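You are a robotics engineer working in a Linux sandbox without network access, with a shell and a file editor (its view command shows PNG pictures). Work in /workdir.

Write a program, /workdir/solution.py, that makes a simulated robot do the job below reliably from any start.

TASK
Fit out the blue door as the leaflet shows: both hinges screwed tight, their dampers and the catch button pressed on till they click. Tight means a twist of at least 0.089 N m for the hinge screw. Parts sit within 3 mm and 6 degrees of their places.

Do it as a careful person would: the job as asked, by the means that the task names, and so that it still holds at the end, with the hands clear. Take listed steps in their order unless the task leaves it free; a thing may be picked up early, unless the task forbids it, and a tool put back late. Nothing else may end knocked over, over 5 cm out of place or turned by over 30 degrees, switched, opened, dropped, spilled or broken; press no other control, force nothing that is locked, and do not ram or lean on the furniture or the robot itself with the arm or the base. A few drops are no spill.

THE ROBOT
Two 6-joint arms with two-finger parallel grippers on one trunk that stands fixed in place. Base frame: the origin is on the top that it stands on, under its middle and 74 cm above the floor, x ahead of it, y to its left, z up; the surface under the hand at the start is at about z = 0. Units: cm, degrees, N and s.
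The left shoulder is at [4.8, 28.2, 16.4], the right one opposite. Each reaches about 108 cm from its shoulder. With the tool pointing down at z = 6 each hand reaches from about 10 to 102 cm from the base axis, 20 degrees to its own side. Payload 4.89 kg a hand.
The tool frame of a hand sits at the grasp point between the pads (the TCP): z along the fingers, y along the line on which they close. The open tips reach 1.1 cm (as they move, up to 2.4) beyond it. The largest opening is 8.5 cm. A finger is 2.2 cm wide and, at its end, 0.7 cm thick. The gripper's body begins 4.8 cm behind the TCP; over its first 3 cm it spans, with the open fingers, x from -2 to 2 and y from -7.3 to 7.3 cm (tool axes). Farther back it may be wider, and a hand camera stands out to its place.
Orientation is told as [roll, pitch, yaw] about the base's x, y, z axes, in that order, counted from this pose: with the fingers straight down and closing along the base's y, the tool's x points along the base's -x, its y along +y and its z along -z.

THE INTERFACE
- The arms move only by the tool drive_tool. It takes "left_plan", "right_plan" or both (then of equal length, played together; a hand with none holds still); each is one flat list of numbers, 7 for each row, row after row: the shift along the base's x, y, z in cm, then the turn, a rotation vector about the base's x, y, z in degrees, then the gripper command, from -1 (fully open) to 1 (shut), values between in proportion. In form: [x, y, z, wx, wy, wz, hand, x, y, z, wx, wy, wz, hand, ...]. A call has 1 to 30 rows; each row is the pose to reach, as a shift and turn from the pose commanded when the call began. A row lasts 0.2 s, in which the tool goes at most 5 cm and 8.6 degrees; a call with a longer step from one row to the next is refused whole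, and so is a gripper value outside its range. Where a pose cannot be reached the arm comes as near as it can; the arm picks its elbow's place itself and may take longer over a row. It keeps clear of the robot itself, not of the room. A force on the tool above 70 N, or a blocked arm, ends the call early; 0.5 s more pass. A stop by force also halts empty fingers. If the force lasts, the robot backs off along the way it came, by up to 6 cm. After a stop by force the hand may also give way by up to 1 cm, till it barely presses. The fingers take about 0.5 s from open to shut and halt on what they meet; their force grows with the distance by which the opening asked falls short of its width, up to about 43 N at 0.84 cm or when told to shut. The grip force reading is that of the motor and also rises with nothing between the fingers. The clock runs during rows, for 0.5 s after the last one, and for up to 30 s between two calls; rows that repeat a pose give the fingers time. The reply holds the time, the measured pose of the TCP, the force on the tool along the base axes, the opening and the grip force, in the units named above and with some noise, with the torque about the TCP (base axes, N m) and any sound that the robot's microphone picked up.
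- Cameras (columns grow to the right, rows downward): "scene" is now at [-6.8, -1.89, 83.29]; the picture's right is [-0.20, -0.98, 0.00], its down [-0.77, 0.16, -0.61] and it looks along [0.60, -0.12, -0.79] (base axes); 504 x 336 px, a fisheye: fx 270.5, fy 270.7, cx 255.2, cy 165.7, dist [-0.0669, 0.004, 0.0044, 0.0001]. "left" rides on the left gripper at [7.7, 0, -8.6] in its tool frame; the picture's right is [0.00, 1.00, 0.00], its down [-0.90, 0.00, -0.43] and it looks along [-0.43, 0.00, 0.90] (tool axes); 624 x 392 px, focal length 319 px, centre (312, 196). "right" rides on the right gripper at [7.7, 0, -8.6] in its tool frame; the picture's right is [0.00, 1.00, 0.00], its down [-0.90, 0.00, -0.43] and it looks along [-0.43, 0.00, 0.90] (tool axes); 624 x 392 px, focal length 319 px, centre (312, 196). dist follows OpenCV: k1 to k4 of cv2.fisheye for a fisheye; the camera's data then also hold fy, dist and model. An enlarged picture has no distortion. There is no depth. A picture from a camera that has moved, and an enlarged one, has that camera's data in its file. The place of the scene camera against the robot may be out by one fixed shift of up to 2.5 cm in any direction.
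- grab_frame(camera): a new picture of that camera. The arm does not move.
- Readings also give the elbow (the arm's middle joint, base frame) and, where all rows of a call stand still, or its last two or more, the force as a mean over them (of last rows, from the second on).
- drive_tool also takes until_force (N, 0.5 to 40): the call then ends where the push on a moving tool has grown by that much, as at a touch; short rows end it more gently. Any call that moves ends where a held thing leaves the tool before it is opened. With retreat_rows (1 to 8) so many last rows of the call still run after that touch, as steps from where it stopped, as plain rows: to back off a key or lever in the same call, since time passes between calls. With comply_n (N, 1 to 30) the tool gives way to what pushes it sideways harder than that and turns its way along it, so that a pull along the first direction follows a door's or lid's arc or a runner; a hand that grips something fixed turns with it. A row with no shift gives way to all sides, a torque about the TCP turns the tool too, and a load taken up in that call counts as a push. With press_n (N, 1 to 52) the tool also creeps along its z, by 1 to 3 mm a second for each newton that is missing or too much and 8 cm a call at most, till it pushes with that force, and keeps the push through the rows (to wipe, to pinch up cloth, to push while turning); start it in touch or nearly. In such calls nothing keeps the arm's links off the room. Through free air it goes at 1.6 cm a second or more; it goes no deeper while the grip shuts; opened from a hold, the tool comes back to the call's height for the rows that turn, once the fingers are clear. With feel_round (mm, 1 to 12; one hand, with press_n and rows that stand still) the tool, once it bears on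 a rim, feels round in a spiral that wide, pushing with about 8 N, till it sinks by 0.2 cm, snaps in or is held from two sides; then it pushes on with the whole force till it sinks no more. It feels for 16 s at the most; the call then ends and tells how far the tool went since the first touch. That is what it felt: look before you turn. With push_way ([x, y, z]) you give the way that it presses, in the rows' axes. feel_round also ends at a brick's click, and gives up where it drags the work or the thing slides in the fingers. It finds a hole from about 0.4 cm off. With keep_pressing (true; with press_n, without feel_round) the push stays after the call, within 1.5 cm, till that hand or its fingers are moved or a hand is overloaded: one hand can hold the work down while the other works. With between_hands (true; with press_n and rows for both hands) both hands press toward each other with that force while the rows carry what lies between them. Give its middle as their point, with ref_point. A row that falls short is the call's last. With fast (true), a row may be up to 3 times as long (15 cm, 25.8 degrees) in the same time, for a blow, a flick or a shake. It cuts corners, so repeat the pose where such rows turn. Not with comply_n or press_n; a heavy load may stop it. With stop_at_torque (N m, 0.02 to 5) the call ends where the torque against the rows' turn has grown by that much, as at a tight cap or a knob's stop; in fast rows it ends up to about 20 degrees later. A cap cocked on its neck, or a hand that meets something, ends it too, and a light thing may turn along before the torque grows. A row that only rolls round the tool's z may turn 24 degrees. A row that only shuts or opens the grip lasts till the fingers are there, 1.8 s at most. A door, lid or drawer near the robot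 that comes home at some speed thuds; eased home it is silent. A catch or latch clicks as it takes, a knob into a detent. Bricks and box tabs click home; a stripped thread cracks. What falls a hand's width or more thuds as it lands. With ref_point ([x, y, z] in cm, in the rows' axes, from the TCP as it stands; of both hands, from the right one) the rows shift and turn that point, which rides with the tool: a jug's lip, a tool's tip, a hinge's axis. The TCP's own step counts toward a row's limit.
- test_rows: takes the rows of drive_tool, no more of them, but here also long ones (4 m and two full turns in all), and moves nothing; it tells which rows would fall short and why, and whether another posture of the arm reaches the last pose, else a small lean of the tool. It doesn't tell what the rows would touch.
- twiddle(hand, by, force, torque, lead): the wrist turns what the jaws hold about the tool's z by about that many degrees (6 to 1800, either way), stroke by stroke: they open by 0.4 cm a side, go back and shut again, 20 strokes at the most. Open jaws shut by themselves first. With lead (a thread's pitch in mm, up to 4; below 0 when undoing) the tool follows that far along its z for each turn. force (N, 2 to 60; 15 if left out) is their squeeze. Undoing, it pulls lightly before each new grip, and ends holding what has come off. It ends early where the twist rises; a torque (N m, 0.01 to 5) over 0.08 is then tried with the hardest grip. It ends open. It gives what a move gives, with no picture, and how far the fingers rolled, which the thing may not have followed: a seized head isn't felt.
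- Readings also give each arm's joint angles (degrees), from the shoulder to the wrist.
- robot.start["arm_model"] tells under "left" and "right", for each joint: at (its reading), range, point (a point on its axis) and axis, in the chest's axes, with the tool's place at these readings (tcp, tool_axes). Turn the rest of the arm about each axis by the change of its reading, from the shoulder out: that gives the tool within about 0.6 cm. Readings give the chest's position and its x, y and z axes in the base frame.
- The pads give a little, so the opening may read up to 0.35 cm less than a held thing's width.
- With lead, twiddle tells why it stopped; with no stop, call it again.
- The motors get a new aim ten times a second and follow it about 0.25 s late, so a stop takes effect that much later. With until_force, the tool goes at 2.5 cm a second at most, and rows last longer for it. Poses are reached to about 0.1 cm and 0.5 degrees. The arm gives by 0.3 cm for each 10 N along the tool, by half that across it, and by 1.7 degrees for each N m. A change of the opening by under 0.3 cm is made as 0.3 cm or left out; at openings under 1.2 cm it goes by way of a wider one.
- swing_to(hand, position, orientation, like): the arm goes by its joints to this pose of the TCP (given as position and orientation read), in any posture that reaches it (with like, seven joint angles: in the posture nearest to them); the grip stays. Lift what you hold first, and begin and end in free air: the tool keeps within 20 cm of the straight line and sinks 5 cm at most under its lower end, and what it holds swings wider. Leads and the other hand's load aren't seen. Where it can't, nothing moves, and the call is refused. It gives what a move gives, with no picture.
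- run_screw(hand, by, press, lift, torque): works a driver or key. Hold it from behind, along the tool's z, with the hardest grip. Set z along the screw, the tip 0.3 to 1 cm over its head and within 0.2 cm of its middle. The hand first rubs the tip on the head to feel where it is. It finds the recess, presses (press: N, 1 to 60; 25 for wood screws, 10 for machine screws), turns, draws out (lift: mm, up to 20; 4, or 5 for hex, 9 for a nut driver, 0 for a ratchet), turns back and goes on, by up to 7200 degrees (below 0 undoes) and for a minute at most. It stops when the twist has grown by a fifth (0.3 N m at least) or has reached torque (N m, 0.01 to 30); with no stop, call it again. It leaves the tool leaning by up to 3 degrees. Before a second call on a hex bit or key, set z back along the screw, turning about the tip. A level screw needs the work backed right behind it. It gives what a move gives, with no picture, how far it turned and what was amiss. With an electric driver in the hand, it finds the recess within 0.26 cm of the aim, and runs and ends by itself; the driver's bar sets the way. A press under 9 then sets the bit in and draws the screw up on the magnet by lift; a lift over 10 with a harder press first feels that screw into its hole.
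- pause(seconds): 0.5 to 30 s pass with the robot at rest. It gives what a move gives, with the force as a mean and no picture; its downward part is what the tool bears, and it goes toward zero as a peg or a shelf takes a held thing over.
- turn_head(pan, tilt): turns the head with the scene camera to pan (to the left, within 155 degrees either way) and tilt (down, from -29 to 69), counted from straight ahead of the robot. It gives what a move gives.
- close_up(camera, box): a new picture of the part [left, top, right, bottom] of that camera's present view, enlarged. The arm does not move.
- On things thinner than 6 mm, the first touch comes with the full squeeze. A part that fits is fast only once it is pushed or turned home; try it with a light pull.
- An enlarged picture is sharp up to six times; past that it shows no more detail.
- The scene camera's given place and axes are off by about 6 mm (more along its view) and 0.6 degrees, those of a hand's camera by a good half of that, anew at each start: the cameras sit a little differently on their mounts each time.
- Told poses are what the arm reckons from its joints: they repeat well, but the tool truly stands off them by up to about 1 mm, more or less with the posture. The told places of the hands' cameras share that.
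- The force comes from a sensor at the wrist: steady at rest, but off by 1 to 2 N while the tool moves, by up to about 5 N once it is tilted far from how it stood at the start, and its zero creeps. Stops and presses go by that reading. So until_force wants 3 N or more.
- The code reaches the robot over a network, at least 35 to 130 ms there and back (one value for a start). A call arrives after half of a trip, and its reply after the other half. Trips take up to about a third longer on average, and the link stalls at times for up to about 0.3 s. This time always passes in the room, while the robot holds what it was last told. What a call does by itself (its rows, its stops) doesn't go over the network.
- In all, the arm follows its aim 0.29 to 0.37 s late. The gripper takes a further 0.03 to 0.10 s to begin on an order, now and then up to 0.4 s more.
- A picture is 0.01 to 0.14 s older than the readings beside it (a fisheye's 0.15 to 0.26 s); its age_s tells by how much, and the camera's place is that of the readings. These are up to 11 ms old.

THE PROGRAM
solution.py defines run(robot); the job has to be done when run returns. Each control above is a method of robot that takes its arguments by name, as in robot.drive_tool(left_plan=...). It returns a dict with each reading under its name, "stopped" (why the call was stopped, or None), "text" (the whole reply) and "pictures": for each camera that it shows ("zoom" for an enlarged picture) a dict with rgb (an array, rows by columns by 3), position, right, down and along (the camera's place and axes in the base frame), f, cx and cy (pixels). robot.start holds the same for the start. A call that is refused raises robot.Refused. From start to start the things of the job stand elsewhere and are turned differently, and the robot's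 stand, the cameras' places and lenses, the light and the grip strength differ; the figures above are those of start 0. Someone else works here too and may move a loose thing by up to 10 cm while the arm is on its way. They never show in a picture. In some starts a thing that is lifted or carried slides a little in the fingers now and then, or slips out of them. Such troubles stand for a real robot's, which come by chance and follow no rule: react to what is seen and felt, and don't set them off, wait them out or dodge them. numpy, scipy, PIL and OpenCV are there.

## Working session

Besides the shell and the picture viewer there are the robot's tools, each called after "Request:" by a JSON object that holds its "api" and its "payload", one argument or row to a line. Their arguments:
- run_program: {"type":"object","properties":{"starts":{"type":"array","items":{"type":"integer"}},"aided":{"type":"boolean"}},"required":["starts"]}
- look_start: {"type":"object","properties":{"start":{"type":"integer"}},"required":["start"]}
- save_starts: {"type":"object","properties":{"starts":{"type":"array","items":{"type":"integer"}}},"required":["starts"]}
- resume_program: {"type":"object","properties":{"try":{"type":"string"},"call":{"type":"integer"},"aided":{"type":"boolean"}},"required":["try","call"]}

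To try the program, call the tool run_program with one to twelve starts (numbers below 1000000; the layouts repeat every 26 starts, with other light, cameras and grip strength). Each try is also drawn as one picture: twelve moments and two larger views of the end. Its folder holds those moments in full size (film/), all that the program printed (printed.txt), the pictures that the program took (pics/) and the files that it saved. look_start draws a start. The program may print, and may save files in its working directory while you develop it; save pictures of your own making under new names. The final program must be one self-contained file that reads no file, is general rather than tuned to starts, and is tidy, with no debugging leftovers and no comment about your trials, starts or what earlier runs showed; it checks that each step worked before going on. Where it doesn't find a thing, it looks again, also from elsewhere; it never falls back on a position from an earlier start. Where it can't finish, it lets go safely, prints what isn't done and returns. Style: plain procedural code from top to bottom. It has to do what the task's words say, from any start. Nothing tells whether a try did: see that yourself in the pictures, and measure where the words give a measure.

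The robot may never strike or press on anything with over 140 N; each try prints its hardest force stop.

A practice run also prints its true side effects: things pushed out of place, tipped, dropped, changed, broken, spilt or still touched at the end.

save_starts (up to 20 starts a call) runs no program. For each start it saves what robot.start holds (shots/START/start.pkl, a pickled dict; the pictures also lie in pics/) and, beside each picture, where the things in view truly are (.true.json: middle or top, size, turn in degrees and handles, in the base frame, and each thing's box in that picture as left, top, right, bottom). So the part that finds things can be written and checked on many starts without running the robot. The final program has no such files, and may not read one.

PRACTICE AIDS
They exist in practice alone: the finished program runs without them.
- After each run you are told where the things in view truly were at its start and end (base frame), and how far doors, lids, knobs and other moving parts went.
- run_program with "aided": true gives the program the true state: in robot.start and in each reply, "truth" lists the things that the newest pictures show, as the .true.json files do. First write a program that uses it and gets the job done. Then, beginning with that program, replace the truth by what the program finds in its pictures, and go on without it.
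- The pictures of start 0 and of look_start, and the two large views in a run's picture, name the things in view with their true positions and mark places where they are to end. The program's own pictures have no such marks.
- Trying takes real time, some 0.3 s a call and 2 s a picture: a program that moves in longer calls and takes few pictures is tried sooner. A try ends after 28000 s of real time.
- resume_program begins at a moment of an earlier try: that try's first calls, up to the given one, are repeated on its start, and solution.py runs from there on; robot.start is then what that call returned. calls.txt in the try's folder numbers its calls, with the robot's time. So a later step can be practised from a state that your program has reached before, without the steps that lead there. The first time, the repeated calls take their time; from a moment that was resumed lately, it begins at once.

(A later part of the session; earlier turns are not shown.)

Request:
{"api": "run_program", "payload": {
  "starts": [182,185,188,191,193,200]
}}

```text
start 182: the program ran to its end; ended at 2039 s after 1241 calls; force stops 0; side effects: none; picture: runs/058_start182/film.png
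truly, at the start (base frame, cm): top-box door middle [36.0, 0.0, 0.9], turned -90.0 degrees; concealed hinge middle [38.5, 40.8, 1.7], turned -39.0 degrees; concealed hinge middle [31.6, 23.2, 1.9], turned -20.0 degrees; hinge screw middle [43.1, -17.2, 0.4], turned 114.0 degrees; hinge screw middle [53.5, -16.6, 0.4], turned 103.0 degrees; soft-close damper middle [50.0, 33.4, 1.4], turned 24.0 degrees; soft-close damper middle [43.4, 26.8, 1.9], turned 38.0 degrees; hinge leaflet middle [63.6, 40.4, 13.3], turned -89.0 degrees; hinge parts board middle [36.0, 29.5, 1.1], turned -90.0 degrees; screw parts board middle [36.4, -33.7, 1.0], turned -79.0 degrees
truly, at the end (base frame, cm): top-box door middle [36.1, 0.0, 0.9], turned -90.0 degrees; concealed hinge middle [48.6, 8.6, 2.1], turned -89.0 degrees; concealed hinge middle [48.6, -8.5, 2.1], turned -90.0 degrees; hinge screw middle [45.3, -11.1, 1.6], turned -32.0 degrees; hinge screw middle [45.3, 11.1, 1.6], turned -136.0 degrees; hinge screw middle [45.3, 5.9, 1.6], turned -38.0 degrees; hinge screw middle [45.3, -5.9, 1.6], turned -154.0 degrees; soft-close damper middle [49.9, -8.5, 3.7], turned -90.0 degrees; soft-close damper middle [50.0, 8.6, 3.7], turned -88.0 degrees; catch button middle [26.9, 0.0, 1.8], turned -1.0 degrees; stubby screwdriver middle [30.8, -36.3, 2.6], turned -79.0 degrees; screw parts board middle [36.4, -33.7, 1.0], turned -79.0 degrees; hinge leaflet middle [63.6, 40.4, 13.3], turned -89.0 degrees; hinge parts board middle [36.0, 29.5, 1.1], turned -90.0 degrees
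hinge done 246.3
hinge done 296.2
screw done 384.2
screw done 450.4
screw done 519.7
screw done 616.4
tightening done 864.3
tightening done 1090.3
tightening done 1356.8
tightening done 1587.3
damper done 1662.5
damper done 1942.3
button done 2034.0
The door is fitted out.

start 185: the program ran to its end; ended at 1930 s after 1168 calls; force stops 0; side effects: none; picture: runs/058_start185/film.png
truly, at the start (base frame, cm): top-box door middle [31.0, 0.0, 0.9], turned -90.0 degrees; concealed hinge middle [38.2, 43.4, 1.2], turned 46.0 degrees; concealed hinge middle [25.5, 21.9, 2.2], turned 74.0 degrees; hinge screw middle [43.5, -37.0, 1.2], turned -17.0 degrees; soft-close damper middle [34.6, 30.3, 1.9], turned -142.0 degrees; soft-close damper middle [36.0, 17.4, 1.4], turned 90.0 degrees; hinge leaflet middle [56.1, 38.5, 13.3], turned -91.0 degrees; screw parts board middle [31.0, -29.5, 1.0], turned -90.0 degrees; stubby screwdriver middle [25.0, -31.0, 2.6], turned -90.0 degrees; hinge parts board middle [31.0, 29.5, 1.1], turned -90.0 degrees
truly, at the end (base frame, cm): top-box door middle [31.2, -0.1, 0.9], turned -90.0 degrees; concealed hinge middle [43.8, 8.4, 2.1], turned -90.0 degrees; concealed hinge middle [43.7, -8.6, 2.1], turned -90.0 degrees; hinge screw middle [40.4, -11.2, 1.6], turned -50.0 degrees; hinge screw middle [40.4, -6.0, 1.6], turned 161.0 degrees; soft-close damper middle [45.1, 8.4, 3.7], turned -90.0 degrees; soft-close damper middle [45.0, -8.6, 3.7], turned -90.0 degrees; catch button middle [22.0, 0.0, 1.8], turned 88.0 degrees; hinge leaflet middle [56.1, 38.5, 13.3], turned -91.0 degrees; stubby screwdriver middle [25.0, -31.0, 2.6], turned -90.0 degrees; screw parts board middle [31.0, -29.5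, 1.0], turned -90.0 degrees; hinge parts board middle [31.0, 29.5, 1.1], turned -90.0 degrees
hinge done 256.3
hinge done 311.0
screw done 400.3
screw done 511.8
screw done 603.2
screw done 703.0
tightening done 932.8
tightening done 1151.6
tightening done 1388.2
tightening done 1638.3
damper done 1715.1
damper done 1832.6
button done 1925.6
The door is fitted out.

start 188: the program ran to its end; ended at 2409 s after 1396 calls; force stops 0; side effects: none; picture: runs/058_start188/film.png
truly, at the start (base frame, cm): top-box door middle [36.0, -5.0, 0.9], turned -90.0 degrees; concealed hinge middle [19.4, 29.6, 1.2], turned 120.0 degrees; concealed hinge middle [30.3, 15.9, 1.9], turned 101.0 degrees; hinge screw middle [42.2, -35.9, 1.2], turned 0.0 degrees; soft-close damper middle [49.1, 28.2, 1.9], turned 85.0 degrees; soft-close damper middle [39.5, 17.2, 1.9], turned 76.0 degrees; catch button middle [43.6, -23.6, 1.0], turned -177.0 degrees; hinge leaflet middle [63.0, 36.0, 13.3], turned -90.0 degrees; hinge parts board middle [36.0, 24.5, 1.1], turned -90.0 degrees; screw parts board middle [36.6, -35.6, 1.0], turned -93.0 degrees; stubby screwdriver middle [30.5, -36.8, 2.6], turned -93.0 degrees
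truly, at the end (base frame, cm): top-box door middle [36.0, -5.2, 0.9], turned -90.0 degrees; concealed hinge middle [48.5, 3.2, 2.1], turned -89.0 degrees; concealed hinge middle [48.5, -13.8, 2.1], turned -90.0 degrees; hinge screw middle [45.2, -16.3, 1.6], turned -30.0 degrees; hinge screw middle [45.2, -11.1, 1.6], turned -52.0 degrees; hinge screw middle [45.2, 0.7, 1.6], turned -25.0 degrees; soft-close damper middle [49.9, -13.8, 3.7], turned -90.0 degrees; soft-close damper middle [49.9, 3.2, 3.7], turned -89.0 degrees; catch button middle [26.8, -5.2, 1.8], turned 114.0 degrees; stubby screwdriver middle [30.5, -36.8, 2.6], turned -93.0 degrees; screw parts board middle [36.6, -35.6, 1.0], turned -93.0 degrees; hinge leaflet middle [63.0, 36.0, 13.3], turned -90.0 degrees
hinge done 330.8
hinge done 386.6
screw done 560.4
screw done 630.4
screw done 863.3
screw done 1107.5
tightening done 1353.6
tightening done 1591.4
tightening done 1859.9
tightening done 2106.6
damper done 2189.3
damper done 2268.8
button done 2403.9
The door is fitted out.

start 191: the program ran to its end; ended at 1882 s after 1119 calls; force stops 0; side effects: none; picture: runs/058_start191/film.png
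truly, at the start (base frame, cm): top-box door middle [28.2, -0.4, 0.9], turned -93.0 degrees; concealed hinge middle [37.4, 39.2, 1.9], turned -105.0 degrees; concealed hinge middle [26.6, 23.4, 2.1], turned 81.0 degrees; hinge screw middle [57.5, -26.2, 0.3], turned 102.0 degrees; soft-close damper middle [41.6, 30.9, 1.9], turned -44.0 degrees; soft-close damper middle [35.2, 27.2, 1.9], turned -25.0 degrees; hinge leaflet middle [56.4, 42.0, 13.3], turned -90.0 degrees; screw parts board middle [31.0, -30.7, 1.0], turned -92.0 degrees
truly, at the end (base frame, cm): top-box door middle [28.2, -0.7, 0.9], turned -93.0 degrees; concealed hinge middle [41.0, 7.1, 2.1], turned -93.0 degrees; concealed hinge middle [40.2, -9.9, 2.1], turned -93.0 degrees; hinge screw middle [37.1, -7.0, 1.6], turned -49.0 degrees; hinge screw middle [36.8, -12.2, 1.6], turned -52.0 degrees; soft-close damper middle [41.5, -10.0, 3.7], turned -94.0 degrees; soft-close damper middle [42.4, 7.1, 3.7], turned -93.0 degrees; catch button middle [19.0, -0.2, 1.8], turned 78.0 degrees; hinge leaflet middle [56.4, 42.0, 13.3], turned -90.0 degrees; stubby screwdriver middle [25.0, -31.9, 2.6], turned -92.0 degrees; screw parts board middle [31.0, -30.7, 1.0], turned -92.0 degrees; hinge parts board middle [30.1, 29.3, 1.1], turned -93.0 degrees
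hinge done 251.0
hinge done 305.8
screw done 384.6
screw done 506.9
screw done 631.3
screw done 726.7
tightening done 967.2
tightening done 1184.3
tightening done 1406.3
tightening done 1637.3
damper done 1709.2
damper done 1785.8
button done 1877.8
The door is fitted out.

start 193: the program ran to its end; ended at 2330 s after 1384 calls; force stops 0; side effects: none; picture: runs/058_start193/film.png
truly, at the start (base frame, cm): top-box door middle [33.2, -0.8, 0.9], turned -94.0 degrees; concealed hinge middle [28.1, 39.5, 1.9], turned 72.0 degrees; concealed hinge middle [26.1, 25.3, 2.2], turned 40.0 degrees; hinge screw middle [49.4, -24.6, 1.2], turned -44.0 degrees; hinge screw middle [47.4, -41.7, 0.4], turned 102.0 degrees; soft-close damper middle [51.3, 15.6, 1.0], turned -65.0 degrees; soft-close damper middle [38.2, 26.9, 1.9], turned -91.0 degrees; hinge leaflet middle [63.0, 43.1, 13.3], turned -92.0 degrees; screw parts board middle [36.0, -29.5, 1.0], turned -90.0 degrees; hinge parts board middle [31.2, 31.8, 1.1], turned -91.0 degrees; stubby screwdriver middle [30.0, -31.0, 2.6], turned -90.0 degrees
truly, at the end (base frame, cm): top-box door middle [33.3, -0.8, 0.9], turned -94.0 degrees; concealed hinge middle [45.1, -10.2, 2.1], turned -94.0 degrees; concealed hinge middle [46.4, 6.8, 2.1], turned -94.0 degrees; hinge screw middle [41.6, -12.6, 1.6], turned -119.0 degrees; hinge screw middle [42.9, 4.4, 1.6], turned -78.0 degrees; hinge screw middle [42.0, -7.4, 1.6], turned 139.0 degrees; soft-close damper middle [47.7, 6.7, 3.7], turned -94.0 degrees; soft-close damper middle [46.4, -10.3, 3.7], turned -94.0 degrees; catch button middle [24.1, -0.1, 1.8], turned 143.0 degrees; hinge leaflet middle [63.0, 43.1, 13.3],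 turned -92.0 degrees; stubby screwdriver middle [30.0, -31.0, 2.6], turned -90.0 degrees; hinge parts board middle [31.2, 31.8, 1.1], turned -91.0 degrees; screw parts board middle [36.0, -29.5, 1.0], turned -90.0 degrees
hinge done 258.4
hinge done 318.5
screw done 482.8
screw done 554.2
screw done 748.5
screw done 1096.3
tightening done 1343.7
tightening done 1581.1
tightening done 1842.0
tightening done 2082.5
damper done 2156.7
damper done 2229.5
button done 2325.6
The door is fitted out.

start 200: the program ran to its end; ended at 2282 s after 1431 calls; force stops 0; side effects: none; picture: runs/058_start200/film.png
truly, at the start (base frame, cm): top-box door middle [27.9, -4.5, 0.9], turned -94.0 degrees; concealed hinge middle [21.1, 35.1, 1.8], turned 102.0 degrees; concealed hinge middle [21.3, 18.5, 2.1], turned 1.0 degrees; hinge screw middle [47.5, -25.0, 0.3], turned -105.0 degrees; soft-close damper middle [43.8, 22.5, 1.9], turned -25.0 degrees; soft-close damper middle [35.0, 17.3, 1.9], turned 114.0 degrees; hinge leaflet middle [57.4, 30.8, 13.3], turned -89.0 degrees; screw parts board middle [31.0, -34.5, 1.0], turned -90.0 degrees; hinge parts board middle [31.0, 24.5, 1.1], turned -90.0 degrees; stubby screwdriver middle [25.0, -36.0, 2.6], turned -90.0 degrees
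truly, at the end (base frame, cm): top-box door middle [27.7, -4.7, 0.9], turned -95.0 degrees; concealed hinge middle [39.5, -14.4, 2.1], turned -96.0 degrees; concealed hinge middle [40.9, 2.6, 2.1], turned -95.0 degrees; hinge screw middle [37.4, 0.3, 1.6], turned -93.0 degrees; hinge screw middle [36.4, -11.4, 1.6], turned -175.0 degrees; hinge screw middle [35.9, -16.6, 1.6], turned -41.0 degrees; soft-close damper middle [40.8, -14.5, 3.7], turned -96.0 degrees; soft-close damper middle [42.2, 2.5, 3.7], turned -95.0 degrees; catch button middle [18.6, -3.9, 1.8], turned 51.0 degrees; stubby screwdriver middle [25.0, -36.0, 2.6], turned -90.0 degrees; screw parts board middle [31.0, -34.5, 1.0], turned -90.0 degrees; hinge leaflet middle [57.4, 30.8, 13.3], turned -89.0 degrees
hinge done 273.9
hinge done 386.6
screw done 527.1
screw done 704.0
screw done 931.2
screw done 1072.6
tightening done 1305.4
tightening done 1539.7
tightening done 1759.3
tightening done 2033.1
damper done 2111.4
damper done 2183.6
button done 2277.6
The door is fitted out.
```

```bash
cd /workdir && cat dev/notes.sh dev/twist.py | head -60; for t in runs/058_start*; do echo $t; grep -c NOREACH $t/log.txt; grep -E "SETBACK|SLIPPED" $t/log.txt | cut -c1-80 | tr '\n' ';'; echo; done
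```

```text
#!/bin/bash
grep -vE "^[0-9]+ |^   view|^$|^cand|^door|^leaflet|^driver|^board|^dict_keys" /workdir/runs/$1/log.txt | sed 's/  */ /g' | cut -c1-${2:-150}
import sys,re,numpy as np
for r in sys.argv[1:]:
    groups=[]
    for l in open('/workdir/runs/%s/log.txt'%r):
        m=re.match(r'(\d+) (\w+) (\w) t \S+ n (\d+) (.*?)p \[(.*?)\] o \[(.*?)\] F \[(.*?)\] Tq \[(.*?)\] w (\S+) g (\S+) J.*?\|(.*)',l)
        if l.startswith('flange'): groups.append([])
        if m and m[2]=='tighten': groups[-1].append(dict(n=int(m[4]),opt=m[5],tq=float(m[9].split(',')[2]),w=float(m[10]),g=float(m[11]),stop='stopped in' in m[12]))
    out=[];gs=[]
    for g in groups:
        if not g: continue
        zero=np.mean([q['tq'] for q in g if q['g']<10])
        st=[q for i,q in enumerate(g) if q['g']>10 and g[i-1]['g']>10]
        gs+=[q['g'] for q in st]
        out.append(' '.join(('T' if 'torque' in q['opt'] else '')+'%d'%round(100*(q['tq']-zero)) for q in st[-5:]))
    print(r[4:],'grip %.0f'%np.median(gs),' | '.join(out))
runs/058_start182
2
SLIPPED OUT;SETBACK take;
runs/058_start185
21

runs/058_start188
0
SLIPPED OUT;SETBACK take;SLIPPED OUT;SLIPPED OUT;
runs/058_start191
0

runs/058_start193
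0
SLIPPED OUT;SETBACK take;SETBACK take;SETBACK take;SETBACK take;SETBACK take;SETBACK take;
runs/058_start200
14
SETBACK take;SLIPPED OUT;
```

View /workdir/runs/058_start182/film.png

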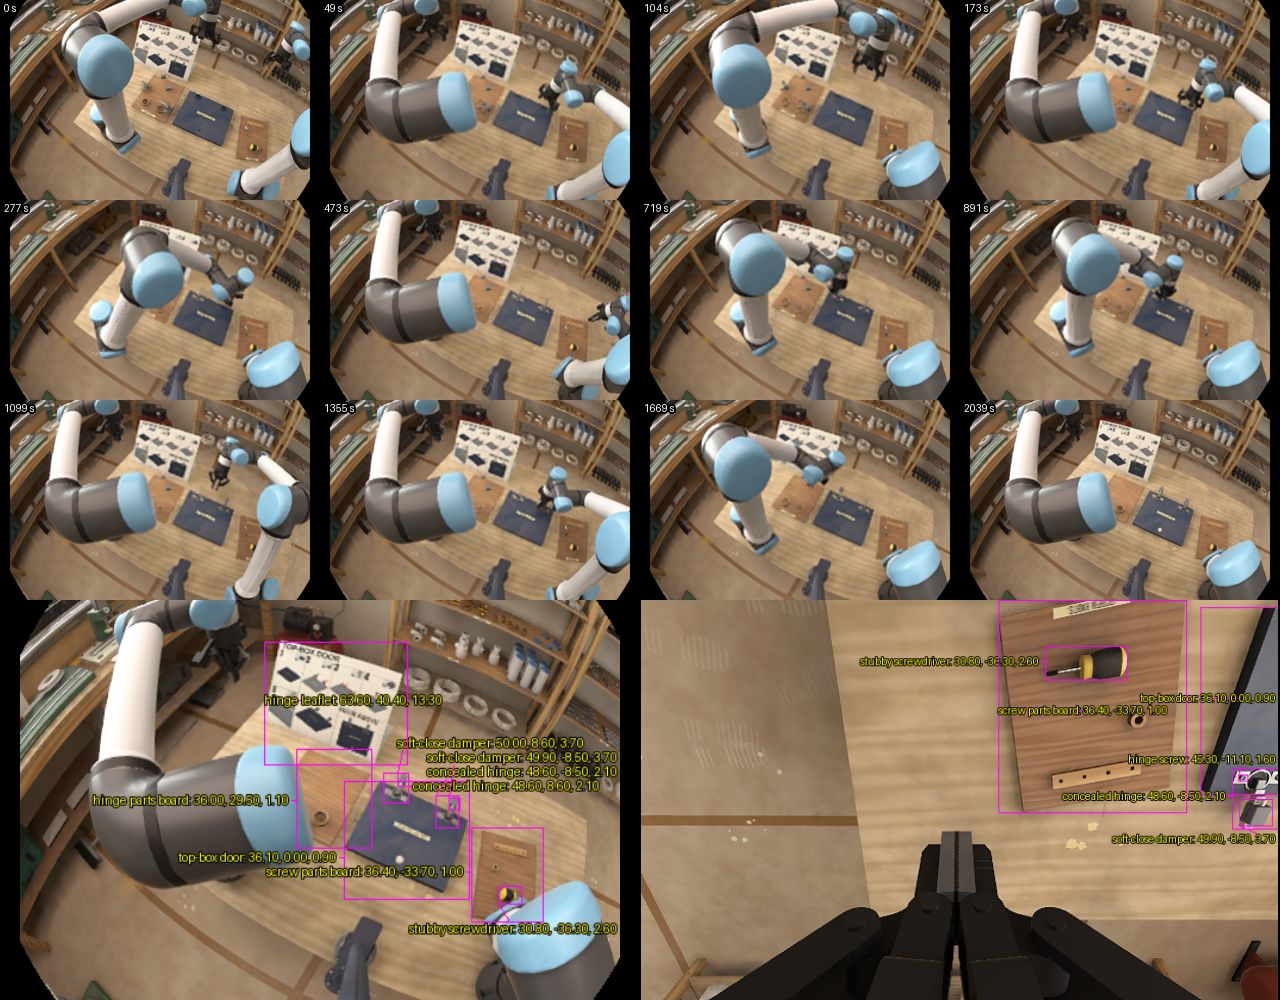

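```bash
cd /workdir && python3 dev/twist.py 058_start182 058_start185 058_start188 058_start191 058_start193 058_start200; dev/notes.sh 058_start193 230 | grep -nE "PLAN|SETBACK|SLIPPED|located|hover|pull|entry" | sed -n 10,80p | cut -c1-250
```

```text
start182 grip 38 T-3 4 8 9 6 | T-8 8 6 8 2 | T-5 5 5 7 5 | T-5 10 7 4 8
start185 grip 47 T-6 12 10 12 10 | T-5 7 7 7 6 | T-5 5 3 3 4 | T-10 11 8 8 7
start188 grip 51 T-7 12 8 12 10 | T-5 4 8 9 5 | T-9 10 11 9 10 | T-4 11 11 9 9
start191 grip 44 T-7 8 9 10 9 | T-2 8 12 10 12 | T-3 4 8 8 9 | T-5 7 10 10 7
start193 grip 39 T-7 10 15 10 11 | T-5 -1 3 3 4 | T-8 8 8 9 8 | T-6 5 7 4 5
start200 grip 44 T-5 4 7 15 10 | T-9 10 11 13 13 | T-4 8 8 8 6 | T-7 7 8 8 4
17:located hinge [26.091 25.327 2.198] from [26.128 25.312 2.198] tilt 7.0 share 0.69
18:PLAN hinge {'cost': -1.62, 'contact': [0.0, -0.0, 2.0], 'width': 1.4, 'opening': 2.4, 'up': [-0.02, -0.02, 1.0], 'rough': False, 'gap': 0.6, 'hand': 'left', 'direct': True} 1.0
19:hover [ 0.02 -0.02 0. ] 0.1 share 0.68
23:entry [0. 0. 0.] [ 0.01 -0.031 0.057]
29:located hinge [28.16 39.583 1.956] from [28.161 39.592 1.953] tilt 18.0 share 0.64
30:PLAN hinge {'cost': -1.52, 'contact': [0.0, -0.0, 2.0], 'width': 1.4, 'opening': 2.4, 'up': [-0.0, -0.0, 1.0], 'rough': False, 'gap': 0.6, 'hand': 'left', 'direct': True} 10.0
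31:hover [ 0.04 -0.028 0. ] 0.1 share 0.67
35:entry [0. 0. 0.] [ 0.034 -0.005 0.03 ]
44:located screw [ 27.873 -20.972 1.257] from [ 27.859 -20.975 1.257] tilt 79.0 share 0.39
46:PLAN screw {'cost': -1.55, 'contact': [-0.0, -0.0, 2.18], 'width': 0.88, 'opening': 1.88, 'up': [0.0, 0.0, 1.0], 'rough': False, 'gap': 0.57, 'hand': 'right', 'direct': False} 0.0
47:hover [0.007 0.018 0. ] 0.1 share 0.61
52:located screw [28.233 -6.48 2.157] from [28.235 -6.462 2.177] tilt 79.0 share 0.54
54:PLAN screw {'cost': -0.03, 'contact': [-0.85, -0.0, 2.18], 'width': 0.88, 'opening': 1.88, 'up': [0.0, 0.0, 1.0], 'rough': False, 'gap': 0.33, 'hand': 'right', 'direct': True} 60.0
55:hover [0.009 0.013 0. ] 0.3 share 0.63
59:entry [0. 0. 0.] [ 0.006 -0.042 -0.045]
60:pull 6.6
62:located screw [ 49.371 -24.607 1.257] from [ 49.335 -24.611 1.257] tilt 79.0 share 0.37
64:PLAN screw {'cost': 0.01, 'contact': [-0.85, -0.0, 2.18], 'width': 0.88, 'opening': 1.88, 'up': [0.0, 0.0, 1.0], 'rough': False, 'gap': 0.3, 'hand': 'right', 'direct': True} 55.0
65:hover [ 0.008 -0.011 0. ] 0.7 share 0.46
69:entry [0. 0. 0.] [ 0.034 -0.045 -0.053]
70:pull 7.9
75:located screw [ 35.446 -19.857 1.257] from [ 35.472 -19.858 1.257] tilt 79.0 share 0.51
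77:PLAN screw {'cost': 0.01, 'contact': [-0.85, 0.0, 2.18], 'width': 0.88, 'opening': 1.88, 'up': [0.0, 0.0, 1.0], 'rough': False, 'gap': 0.3, 'hand': 'right', 'direct': True} 55.0
78:hover [ 0.012 -0.007 0. ] 0.3 share 0.70
79:SLIPPED OUT
84:located screw [44.647 5.834 1.838] from [45.2 4.8 2.5] tilt 79.0 share 0.24
85:located screw [44.891 6.596 2.866] from [44.647 5.834 1.838] tilt 99.0 share 0.30
86:located screw [47.522 -7.515 0.357] from [47.6 -7.8 1.2] tilt 79.0 share 0.49
87:located screw [ 47.48 -41.693 0.357] from [ 47.471 -41.696 0.357] tilt 79.0 share 0.55
89:PLAN screw {'cost': -0.03, 'contact': [-0.85, -0.0, 2.18], 'width': 0.88, 'opening': 1.88, 'up': [0.0, 0.0, 1.0], 'rough': False, 'gap': 0.33, 'hand': 'right', 'direct': True} 60.0
90:hover [-0.021 -0.027 0. ] 0.0 share 0.71
94:entry [0. 0. 0.] [-0.024 -0.021 -0.035]
95:pull 6.9
97:located screw [47.528 -7.528 0.357] from [47.522 -7.515 0.357] tilt 79.0 share 0.42
98:PLAN screw {'cost': 1.02, 'contact': [-0.91, 0.0, 2.17], 'width': 1.68, 'opening': 2.22, 'up': [-0.0, 0.0, 1.0], 'rough': np.True_, 'gap': 0.42, 'hand': 'right', 'direct': False} 0.0
99:hover [ 0.022 -0.022 0. ] 0.7 share 0.50
100:SETBACK take
102:located screw [46.264 -6.468 0.482] from [47.528 -7.528 0.357] tilt 100.0 share 0.20
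103:located screw [45.579 -6.561 0.357] from [46.264 -6.468 0.482] tilt 79.0 share 0.39
105:PLAN screw {'cost': 10.62, 'contact': [-1.46, 0.0, 2.35], 'width': 1.51, 'opening': 2.05, 'up': [-0.0, 0.0, 1.0], 'rough': True, 'gap': 0.08, 'hand': 'left', 'direct': False} 0.0
106:hover [-0.056 -0.027 0. ] 0.1 share 0.59
107:SETBACK take
109:located screw [45.889 -6.978 0.357] from [45.579 -6.561 0.357] tilt 79.0 share 0.51
111:PLAN screw {'cost': 13.8, 'contact': [-1.46, -0.0, 2.35], 'width': 1.51, 'opening': 2.05, 'up': [0.0, -0.0, 1.0], 'rough': True, 'gap': 0.07, 'hand': 'left', 'direct': False} 0.0
112:hover [-0.014 0.006 0. ] 0.4 share 0.57
113:SETBACK take
115:located screw [46.129 -7.307 0.357] from [45.889 -6.978 0.357] tilt 79.0 share 0.45
117:PLAN screw {'cost': 9.14, 'contact': [-1.53, 0.0, 2.35], 'width': 1.31, 'opening': 1.85, 'up': [0.0, -0.0, 1.0], 'rough': True, 'gap': 0.15, 'hand': 'right', 'direct': False} 0.0
118:hover [0.027 0.004 0. ] 0.6 share 0.61
119:SETBACK take
121:located screw [46.623 -7.66 0.357] from [46.129 -7.307 0.357] tilt 79.0 share 0.46
123:PLAN screw {'cost': 8.71, 'contact': [-1.53, 0.0, 2.35], 'width': 1.31, 'opening': 1.85, 'up': [0.0, -0.0, 1.0], 'rough': True, 'gap': 0.31, 'hand': 'right', 'direct': False} 0.0
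124:hover [0.01 0.012 0. ] 0.9 share 0.56
125:SETBACK take
127:located screw [46.912 -7.826 0.357] from [46.623 -7.66 0.357] tilt 79.0 share 0.51
128:PLAN screw {'cost': 6.97, 'contact': [1.53, -0.0, 2.18], 'width': 1.31, 'opening': 1.85, 'up': [0.0, -0.0, 1.0], 'rough': True, 'gap': 0.13, 'hand': 'right', 'direct': False} 0.0
129:hover [-0.03 0.004 0. ] 0.0 share 0.63
130:SETBACK take
132:located screw [47.826 -8.061 0.357] from [46.912 -7.826 0.357] tilt 79.0 share 0.49
133:PLAN screw {'cost': 0.46, 'contact': [-0.16, -0.0, 2.18], 'width': 1.03, 'opening': 1.57, 'up': [-0.0, 0.0, 1.0], 'rough': np.True_, 'gap': 0.48, 'hand': 'right', 'direct': False} 0.0
134:hover [ 0.024 -0.007 0. ] 0.1 share 0.59
136:located screw [28.428 -6.342 2.157] from [28.445 -6.327 2.147] tilt 79.0 share 0.46
138:PLAN screw {'cost': -0.03, 'contact': [-0.85, 0.0, 2.18], 'width': 0.88, 'opening': 1.88, 'up': [0.0, 0.0, 1.0], 'rough': False, 'gap': 0.33, 'hand': 'right', 'direct': True} 60.0
139:hover [-0.001 0.042 0. ] 0.5 share 0.62
143:entry [0. 0. 0.] [ 0. -0.05 -0.03]
144:pull 6.9
273:located damper [51.275 15.644 0.943] from [51.288 15.636 0.959] tilt 1.0 share 0.74
274:PLAN damper {'cost': -1.62, 'contact': [-0.0, -0.0, 1.97], 'width': 2.3, 'opening': 3.3, 'up': [-0.01, 0.01, 1.0], 'rough': False, 'gap': 0.6, 'hand': 'left', 'direct': True} 1.0
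275:hover [-0.013 -0.005 0. ] 0.0 share 0.77
280:entry [0. 0. 0.] [0.026 0.022 0.014]
289:located damper [38.226 26.94 1.864] from [38.227 26.949 1.876] tilt 0.0 share 0.80
```

```bash
cd /workdir && cat src/7grip.py src/2models.py
```

```text
# ---------------------------------------------------------------- choosing a grasp

def askew_holds(T):
    """Holds on a lying screw from every side: with the pads on both ends, or, as a last resort, on one end alone."""
    points, ways = np.vstack([s["points"] for s in SCREW["solids"]]), []
    for askew in range(15, 166, 5):
        way, across = (T[:3, :3].T @ turn(a * Z) @ T[:3, 0] for a in (askew, askew + 90))
        depth, side = points @ way, points @ across
        ends = [side[depth < depth.min() + 0.07], side[depth > depth.max() - 0.07]]
        low, high = max(e.min() for e in ends) - 0.9, min(e.max() for e in ends) + 0.9
        middle = way * (depth.min() + depth.max()) / 2 + across * (low + high) / 2
        ways.append((T, middle, way, np.ptp(depth), (high - low) / 2, ROUGH + abs(np.sin(np.radians(2 * askew))) / 2 + 0.3))
        if askew % 15 == 0:
            ways.append((T, middle, way, np.ptp(depth), np.ptp(side) / 2 + 0.7, ROUGH + 4))
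    return ways


def holds(part):
    """Ways to hold a part: its pose, the middle between the pads and the line of closing in its frame,
    the width, how far the pads may be off centre, and a cost."""
    kind, T = part["kind"], part["pose"]
    if kind == "hinge":
        return [(T, [x, 0, 1.1], Y, 1.4, 0, (x - 3.2) / 8) for x in (3.2, 4.2, 5.4)] + [(T, [-0.5, y, 0.1], X, 1.8, 0.3, ROUGH) for y in (2.9, -2.9)]
    if kind == "damper":
        return [(T, [x, 0, 1.35], Y, 2.3, 0, abs(x) / 3) for x in (0, 0.7, -0.7)] + [(T, [-0.45, 0, 1.35], X, 3.9, 0.7, ROUGH)]
    head = ([0, 0, 0.16], X, 0.88, 0.85, 0) if kind == "screw" else ([0, 0, 0.5], X, 2.0, 0.75, 0)
    upright = abs(T[2, 2]) > 0.85
    level = unit(np.cross(T[:3, 2], X if upright else Z))
    T = pose(np.c_[level, np.cross(T[:3, 2], level), T[:3, 2]], T[:3, 3])
    turns = [T @ spin(a * Z) for a in range(0, 180, 15)] if upright else [T]
    ways = [(P, *head) for P in turns]
    if kind == "screw" and T[2, 2] < 0.6:
        ways += [(P, [0, 0, -0.65], X, 0.49, 0.85, ROUGH + 2 * (T[2, 2] > -0.3)) for P in turns]
    return ways + (askew_holds(T) if kind == "screw" and not upright else [])


def grasps(part):
    """The grasps of a part that keep clear of everything else, the best first."""
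    depths = {"hinge": (0.45, 0.15), "damper": (0.45, 0.2), "button": (0.3, 0.05), "screw": (0.27, 0.1)}[part["kind"]]
    others, found = obstacles(part), []
    for (T, middle, way, width, leeway, cost), depth in itertools.product(holds(part), depths):
        y = T[:3, :3] @ way
        if abs(y[2]) > 0.7:
            continue
        up = unit(Z - y[2] * y)
        pitches = (0, 15, -15) if cost > ROUGH else (0, 10, -10, 20, -20, 30, -30, 40, -40, 45, 50, 55, 60)
        choices = [(flip, pitch, part_off * leeway) for flip, pitch, part_off in itertools.product((1, -1), pitches, (0, 0.5, -0.5, 0.8, -0.8, 1, -1) if leeway else (0,))
                   if pitch * part_off < 30]
        poses = []
        for flip, pitch, offset in choices:
            R = np.c_[np.cross(flip * y, -up), flip * y, -up] @ turn(pitch * Y)
            poses.append(pose(R, apply(T, middle) - R @ [offset, 0, tip_length(width) - depth]))
        shut = clouds_at(poses, hand_cloud(width))
        room = clearance(shut, others, 0.6)
        keep = np.flatnonzero((room > 0.07) & (clearance(shut, [placed(s, T, 0.03) for s in part["shape"]["solids"]], 0.1) > -0.03))
        for slack in (0.5, 0.27) if len(keep) else ():
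            wide = clouds_at([poses[i] for i in keep], hand_cloud(width + 2 * slack))
            gaps = np.min([room[keep]] + [clearance(wide + d * up, others, 0.6) for d in (0, 0.8, 2)], axis=0)
            found += [{"cost": cost + 3 * (depths[0] - depth) + abs(choices[i][1]) / 100 + choices[i][2] ** 2 / 3 - 2 * gap - slack + 0.03 / gap ** 2,
                       "tool": poses[i], "held": inverse(poses[i]) @ T, "contact": apply(inverse(poses[i]) @ T, middle),
                       "width": width, "opening": width + 2 * slack, "up": up, "rough": cost >= ROUGH or depth < 0.12, "gap": gap}
                      for i, gap in zip(keep, gaps) if gap > 0.07]
    for grasp in found:
        grasp["cost"] += sum(np.linalg.norm((grasp["tool"] - T) * [5, 5, 5, 1]) < 3 for T in state["tried"])
    return sorted(found, key=lambda g: g["cost"])


def in_reach(hand, poses):
    """Whether the hand can come down to the first of these poses and go on through the others."""
    above = raised(poses[0], 9)
    return any(all(follow(hand, line(state["aim"][hand], above, winding, 2.0) + [T], False) for T in poses) for winding in windings(hand, above))


def best_place(part, grasp, places, hand, room, limit=np.inf):
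    """Of the places, the one to which a hand best brings a part that it holds so, with its cost; None if there is none.

    A place is a cost and the poses that the part is to go through there; room is the gap that the hand has to keep.
    """
    back = inverse(grasp["held"])
    ends = [(cost + 2 * (1 + (poses[0] @ back)[2, 2]), poses) for cost, poses in places if (poses[0] @ back)[2, 2] < -0.7]
    ends = [(cost, poses) for cost, poses in ends if cost < limit]
    if not ends:
        return None
    cloud = apply(back, hand_cloud(grasp["width"] + 0.7))
    gaps = clearance(clouds_at(np.concatenate([poses for _, poses in ends]), cloud), obstacles(part), 0.6).reshape(len(ends), -1).min(1)
    ranked = sorted(((cost + 0.6 - gap, poses) for (cost, poses), gap in zip(ends, gaps) if gap > room), key=lambda r: r[0])
    return next(((cost, poses) for cost, poses in ranked[:12] if cost < limit and in_reach(hand, [P @ back for P in poses])), None)


def choose(part, options, places, hand):
    """The best grasp from which the hand can bring the part to one of the places; None if there is none."""
    best, least = None, np.inf
    for grasp in options:
        if grasp["cost"] > least:
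            break
        end = best_place(part, grasp, places, hand, 0.2, least - grasp["cost"] - 0.05)
        if end and in_reach(hand, [grasp["tool"]]):
            best, least = {**grasp, "hand": hand}, grasp["cost"] + end[0]
    return best


def free_spot(part, hand):
    """A point of the door where there is room to lay a part down."""
    others = [middle_of(t["kind"], t["pose"]) for t in state["things"] if t["kind"] in PARTS and t is not part]
    return max((apply(door()["pose"], [-4.5, y * SIDE[hand], 0]) for y in (6, -6, 10)), key=lambda p: min([np.linalg.norm(p - q) for q in others] + [7]))


def resting_places(part, hand):
    """How a part can be laid down on the door so that it is easier to take: head or top toward the arm, or upward."""
    kind, spot = part["kind"], free_spot(part, hand)
    tilts = {"screw": {0: 0, LYING: 1, 100: 3, 120: 5}, "button": {0: 0, 90: 2, 105: 4}, "damper": {0: 0, 90: 2, -90: 2}, "hinge": {17: 0}}[kind]
    ways = [(turn(tilt * (Y if kind == "hinge" else -X)), cost) for tilt, cost in tilts.items()] + [(holds(part)[0][0][:3, :3], 8)]
    places = []
    for (R, cost), yaw in itertools.product(ways, range(0, 360, 20)):
        R = turn(yaw * Z) @ R
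        T = pose(R, spot - R @ PARTS[kind][1])
        astray = np.linalg.norm(R[:2, 2]) - R[:2, 2] @ (turn(75 * SIDE[hand] * Z) @ X)[:2]
        places.append((cost + 2 * astray, [shift((DOOR_TOP - lowest(kind, T)) * Z) @ T]))
    return places


def plan(part, goals):
    """A grasp that takes the part straight to one of its goals, or else one that lays it down for a better grasp."""
    options, hands = grasps(part), nearer_first(part["pose"][:3, 3])
    firm = [g for g in options if not g["rough"] and g["gap"] > 0.15]
    if part["kind"] == "screw":
        firm = [g for g in firm if angle(g["held"][:3, 2], MOUNT[:3, 3] - g["contact"]) > 28]
    tries = [(hand, direct) for hand in hands for direct in (True, False)]
    for hand, direct in sorted(tries, key=lambda t: not t[1]) if part.get("laid") else tries:
        grasp = choose(part, firm, goals, hand) if direct else choose(part, options, resting_places(part, hand), hand)
        if grasp:
            return {**grasp, "direct": direct}
    return None

# ---------------------------------------------------------------- the parts, in cm

# The door's frame lies in the middle of its top, with x toward the edge that takes the hinges.
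CUPS = [np.array([9.75, y, 0.0]) for y in (8.5, -8.5)]
FLANGE_HOLES = [np.array([-0.55, y, 0.0]) for y in (2.6, -2.6)]
HOLES = [cup + hole + 0.21 * Z for cup in CUPS for hole in FLANGE_HOLES]
BUTTON_HOLE = np.array([-9.2, 0.0, 0.0])
DOOR_TOP, BOARD_TOP = 1.8, 0.9
DOOR = shape([block((-12, 12), (-14.9, 14.9), (-DOOR_TOP, 0))],
             holes=[circle(1.755, -0.09, *c[:2]) for c in CUPS] + [circle(0.51, -0.06, *BUTTON_HOLE[:2])]
             + [circle(0.21, -0.09, *(c + h)[:2]) for c in CUPS for h in FLANGE_HOLES], sunk=0.2)
DOOR_FACE = shape([block((-11.6, 11.6), (-14.5, 14.5), (-0.02, 0))])
DOOR_MARKS = shape([block((-0.25, 1.25), (-5.6, 5.6), (-0.02, 0))] + [lathe((r, -0.02), (r, 0), x=p[0], y=p[1]) for r, p in
                   [(1.85, c) for c in CUPS] + [(0.6, BUTTON_HOLE)] + [(0.3, c + h) for c in CUPS for h in FLANGE_HOLES]])

# The hinge's frame lies in the cup's middle, level with the underside of the flanges, with x along the arm.
HINGE = shape([lathe((1.62, -1.15), (1.72, -1.05), (1.72, 0.2)),
               block((-1.4, 0.4), (1.66, 3.55), (0, 0.21)), block((-1.4, 0.4), (-3.55, -1.66), (0, 0.21)),
               block((-0.4, 1.1), (-0.555, 0.555), (-0.3, 0.92), 0.18), block((1.06, 1.9), (-0.665, 0.665), (0.25, 1.22), 0.15),
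               block((1.83, 7.18), (-0.7, 0.7), (0.64, 1.66), 0.06)],
              rims=[circle(1.49, 0.2), circle(0.305, 1.68, 6.6)] + [circle(r, z, *h[:2]) for h in FLANGE_HOLES for r, z in ((0.35, 0.21), (0.28, 0.13))],
              sunk=0.1)

# The damper stands on z = 0 with its plunger toward -x. Its seat is given in the hinge's frame.
DAMPER_SEAT = [4.5, 0, 0.88]
DAMPER = shape([block((-1.5, 1.5), (-1.15, 1.15), (0.78, 1.9), 0.2),
                apply(spin(-90 * Y), lathe((0.25, 1.4), (0.25, 2.41))) + 1.35 * Z,
                block((-1.5, 1.5), (0.76, 1.15), (0, 0.8), 0.06), block((-1.5, 1.5), (-1.15, -0.76), (0, 0.8), 0.06)])

# The frames of the screw and the button lie under their heads, with z away from the shank.
SCREW = shape([lathe((0.44, 0), (0.44, 0.32), (0.38, 0.4), (0.28, 0.44)), lathe((0.18, -1.2), (0.245, -1.13), (0.245, 0))])
LYING = 79.0
BUTTON = shape([lathe((1.0, 0), (1.0, 0.81), (0.91, 0.9)), lathe((0.41, -1.0), (0.49, -0.92), (0.49, 0))], rims=[circle(0.755, 0.96)])

# The boards, the driver and the leaflet have their frames on the table. The leaflet's foot runs along y, and it leans toward +x.
BOARD = block((-13.5, 13.5), (-11, 11), (0, BOARD_TOP))
BARE_BOARD = shape([BOARD])
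HINGE_BOARD = shape([BOARD] + [lathe((2.3, BOARD_TOP), (2.3, 2.1), x=-7.5, y=y) for y in (4.8, -4.8)])
SCREW_BOARD = shape([BOARD, block((7.9, 10.1), (-6.35, 6.35), (BOARD_TOP, 1.5)), lathe((1.15, BOARD_TOP), (1.15, 2.0), x=2.0, y=5.55)])
DRIVER = shape([apply(spin(-90 * X), lathe((1.3, -0.8), (1.8, 1.8), (1.8, 4.2), (1.0, 5.0))) + 1.65 * Z, block((-0.4, 0.4), (-4.8, -0.8), (0, 1.6))])
BOARD_LABEL = shape([block((-13.15, -11.9), (-4.65, 4.65), (BOARD_TOP - 0.02, BOARD_TOP))])
LEAFLET = shape([np.array([[x, y, z] for x, z in ((0, 0), (0, 0.4), (14.5, 26.8), (19.3, 26.8), (19.3, 0)) for y in (-21, 21)], float)])
LEAFLET_FOOT = shape([np.array([[x, y, z] for x, z in ((0, 0), (0, 0.3), (2.0, 3.7), (2.0, 0)) for y in (-21, 21)], float)])
BEFORE_LEAFLET = shape([block((-2, 2), (-27, 27), (0, 1))])
SHAPES = {"door": DOOR, "hinge board": HINGE_BOARD, "screw board": SCREW_BOARD, "driver": DRIVER, "leaflet": LEAFLET,
          "hinge": HINGE, "screw": SCREW, "damper": DAMPER, "button": BUTTON}
# How many there are of each part, its middle, and how far round that a picture of it should reach.
PARTS = {"hinge": (2, [2.72, 0, 0.25], 6.0), "damper": (2, [-0.45, 0, 0.95], 3.2), "button": (1, [0, 0, 0], 2.4), "screw": (4, [0, 0, -0.38], 2.0)}
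```

```bash
cd /workdir && cat dev/x_undo.py; echo ------; cat dev/x_ramp.py; echo ------; cat dev/x_creep.py; echo -----; cat dev/hooks.py; ls runs/058_start185 | grep ^ck | tr '\n' ' '; echo; ls runs/058_start193 | grep ^ck | tr '\n' ' '
```

```text
def run(robot):
    restore(robot)
    for hole in HOLES:
        screw = min(known("screw"), key=lambda s: np.linalg.norm((s["seat"][:3, 3] - hole)[:2]))
        hand = nearer_first(screw["pose"][:3, 3])[0]
        off = measure(hand, screw, hole, [0])
        flange = straddle(hand, hole, 0)
        tag("tighten")
        out = []
        for limit in (0.089, 0.089, 0.10, 0.11, 0.12):
            hover(hand, upright(hand, flange + 0.075 * Z, -10))
            grips_head(hand)
            start = state["aim"][hand]
            r = play(hand, [start @ spin(-a * Z) for a in np.arange(1, 21) * 0.7], stop_at_torque=limit)
            m = re.search(r"row (\d+)", r["stopped"] or "")
            m = m or re.search(r"stopped in row (\d+)", r["text"])
            out.append((limit, m[1] if m else None))
            set_fingers(hand, 1.4)
            if not m: break
        print(hole, None if off is None else round(off[2, 3], 3), out)
        rise(hand, 3)
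    for hand in SIDE: park(hand)
------
def plain(hand, flange):
    hover(hand, upright(hand, flange + CLEAR * Z, 35)); grips_head(hand); roll(hand, -70, 12); set_fingers(hand, 1.4)
def run(robot):
    restore(robot)
    for hole in HOLES[1:3]:
        screw = min(known("screw"), key=lambda s: np.linalg.norm((s["seat"][:3, 3] - hole)[:2]))
        hand = nearer_first(screw["pose"][:3, 3])[0]
        off = measure(hand, screw, hole, [0, 1.0])
        flange = straddle(hand, hole, 0)
        tag("tighten")
        for way in (1, -1):
            for limit in (0.03, 0.06, 0.075, 0.089, 0.10, 0.115):
                out = []
                for rep in range(3):
                    plain(hand, flange); plain(hand, flange)
                    hover(hand, upright(hand, flange + 0.075 * Z, 10 * way))
                    grips_head(hand)
                    start = state["aim"][hand]
                    r = play(hand, [start @ spin(way * a * Z) for a in np.arange(1, 31) * 0.4], stop_at_torque=limit)
                    m = re.search(r"stopped in row (\d+)", r["text"])
                    out.append(int(m[1]) if m else None)
                    if rep == 0 and limit == 0.03 and way == 1: print([l for l in r["text"].split("\n") if "stopped" in l])
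                    set_fingers(hand, 1.4)
                print(hand, "forward" if way > 0 else "back", limit, out)
        rise(hand, 3)
    for hand in SIDE: park(hand)
------
def true_yaw(hand, hole):
    r = call("grab_frame", camera=hand)
    p = apply(door()["pose"], hole)
    ts = [t for t in r["truth"] if t["name"] == "hinge screw"]
    t = min(ts, key=lambda t: np.linalg.norm(np.array(t["centre"][:2]) - p[:2]))
    return t["yaw"]
def run(robot):
    restore(robot)
    for hole in HOLES[1:3]:
        screw = min(known("screw"), key=lambda s: np.linalg.norm((s["seat"][:3, 3] - hole)[:2]))
        hand = nearer_first(screw["pose"][:3, 3])[0]
        off = measure(hand, screw, hole, [0, 1.0])
        flange = straddle(hand, hole, 0)
        tag("tighten")
        def stroke(deg, step, yaw=35, **o):
            hover(hand, upright(hand, flange + CLEAR * Z, yaw)); grips_head(hand)
            start, n = state["aim"][hand], int(abs(deg) / step)
            r = play(hand, [start @ spin(deg * s * Z) for s in np.arange(1, n + 1) / n], **o)
            m = re.search(r"stopped in row (\d+)", r["text"])
            tq = reading(hand, "torque")[2]
            set_fingers(hand, 1.4)
            return (true_yaw(hand, hole), round(float(tq), 2)) + ((m and int(m[1]),) if o else ())
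        print(hand, "start", true_yaw(hand, hole))
        print("plain", [stroke(70, 12) for _ in range(5)])
        print("slow 1", [stroke(30, 1) for _ in range(4)])
        print("slow .4", [stroke(12, 0.4) for _ in range(3)])
        print("loosen", stroke(-40, 5, -20))
        for limit in (0.02, 0.03, 0.05, 0.07, 0.089, 0.10, 0.11, 0.12, 0.13, 0.14):
            print(limit, [stroke(21, 0.7, stop_at_torque=limit) for _ in range(3 if limit in (0.02,) or limit > 0.1 else 1)])
        print("plain", [stroke(70, 12) for _ in range(2)])
        rise(hand, 3)
    for hand in SIDE: park(hand)
-----

import pickle, time, re, os
np.set_printoptions(suppress=True, linewidth=200, precision=3)
def record(view, rgb):
    n = state["shots"] = state.get("shots", 0) + 1
    view["n"] = n
    d = {k: v for k, v in view.items() if k in ("hand", "tool", "opening", "camera", "f", "centre")}
    d["tag"] = state.get("tag", "")
    d["jpg"] = cv2.imencode(".png", rgb[..., ::-1])[1]
    pickle.dump(d, open("v%03d_%s.pkl" % (n, d["tag"]), "wb"))
    note("   view", n, d["tag"])
def tag(t): state["tag"] = t
_call = call
_log = open("log.txt", "w")
_t0 = time.time()
def note(*a): print(*a, file=_log, flush=True)
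def checkpoint(name, **extra):
    d = {k: v for k, v in state.items() if k not in ("robot", "reply")}
    d["last"] = {k: v for k, v in state["reply"].items() if k != "pictures"}
    d["start"] = {k: v for k, v in state["robot"].start.items()}
    d["start"]["pictures"] = {k: {**p, "rgb": np.zeros(p["rgb"].shape[:2] + (0,))} for k, p in d["start"]["pictures"].items()}
    pickle.dump((d, extra), open("ck%04d_%s.pkl" % (state.get("calls", 0), name), "wb"))
    note("CHECKPOINT", state.get("calls", 0), name, "real %.0f cpu %.0f" % (time.time() - _t0, time.process_time()))
def call(name, **arguments):
    try: reply = _call(name, **arguments)
    except Exception as e:
        note("REFUSED", name, e); raise
    if reply.get("stopped") == "refused":
        note("REFUSED", name, reply["text"]); return reply
    state["calls"] = state.get("calls", 0) + 1
    if name == "test_rows":
        if "every row is in reach" not in reply["text"]: note("NOREACH", state["calls"], reply["text"].replace("\n", " | ")[:500])
    elif name != "close_up":
        h = arguments.get("hand") or ("left" if "left_plan" in arguments else "right")
        opts = {k: v for k, v in arguments.items() if "plan" not in k}
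        extra = [l for l in reply["text"].split("\n") if l.startswith("heard") or not ("joints allow" in l or any(l.startswith(p) for p in ("left_", "right_", "clock", "chest", "head")))]
        if h + "_position" in reply:
            note(state["calls"], state.get("tag", ""), h[0], "t", reply["clock"], "n", len(arguments.get(h + "_plan", [])) // 7, opts or "", "p", np.round(tool(h)[:3, 3], 2), "o", reply[h + "_orientation"], "F", reply[h + "_contact_force"],
             "Tq", reply[h + "_torque"], "w", reply[h + "_width"], "g", reply[h + "_finger_force"], "J", np.round(reply[h + "_joint angles"]).astype(int), "|", reply["stopped"] or "", " ".join(extra)[:300])
    return reply
ck0203_hinge.pkl ck0234_fast.pkl ck0244_hinge.pkl ck0272_fast.pkl ck0282_screw.pkl ck0327_screw.pkl ck0349_screw.pkl ck0381_screw.pkl ck0441_screw.pkl ck0465_screw.pkl ck0497_home.pkl ck0544_home.pkl ck0610_home.pkl ck0659_home.pkl ck0722_home.pkl ck0769_home.pkl ck0840_home.pkl ck0885_home.pkl ck0966_damper.pkl ck0997_fast.pkl ck1025_damper.pkl ck1052_damper.pkl ck1079_fast.pkl ck1107_button.pkl ck1139_fast.pkl ck1168_end.pkl 
ck0181_hinge.pkl ck0211_fast.pkl ck0221_hinge.pkl ck0250_fast.pkl ck0260_screw.pkl ck0294_screw.pkl ck0338_screw.pkl ck0371_screw.pkl ck0402_screw.pkl ck0513_screw.pkl ck0535_screw.pkl ck0569_screw.pkl ck0597_screw.pkl ck0622_screw.pkl ck0643_screw.pkl ck0665_screw.pkl ck0690_screw.pkl ck0721_home.pkl ck0772_home.pkl ck0843_home.pkl ck0892_home.pkl ck0963_home.pkl ck1014_home.pkl ck1090_home.pkl ck1139_home.pkl ck1212_damper.pkl ck1241_fast.pkl ck1268_damper.pkl ck1295_fast.pkl ck1323_button.pkl ck1353_fast.pkl ck1384_end.pkl 
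```

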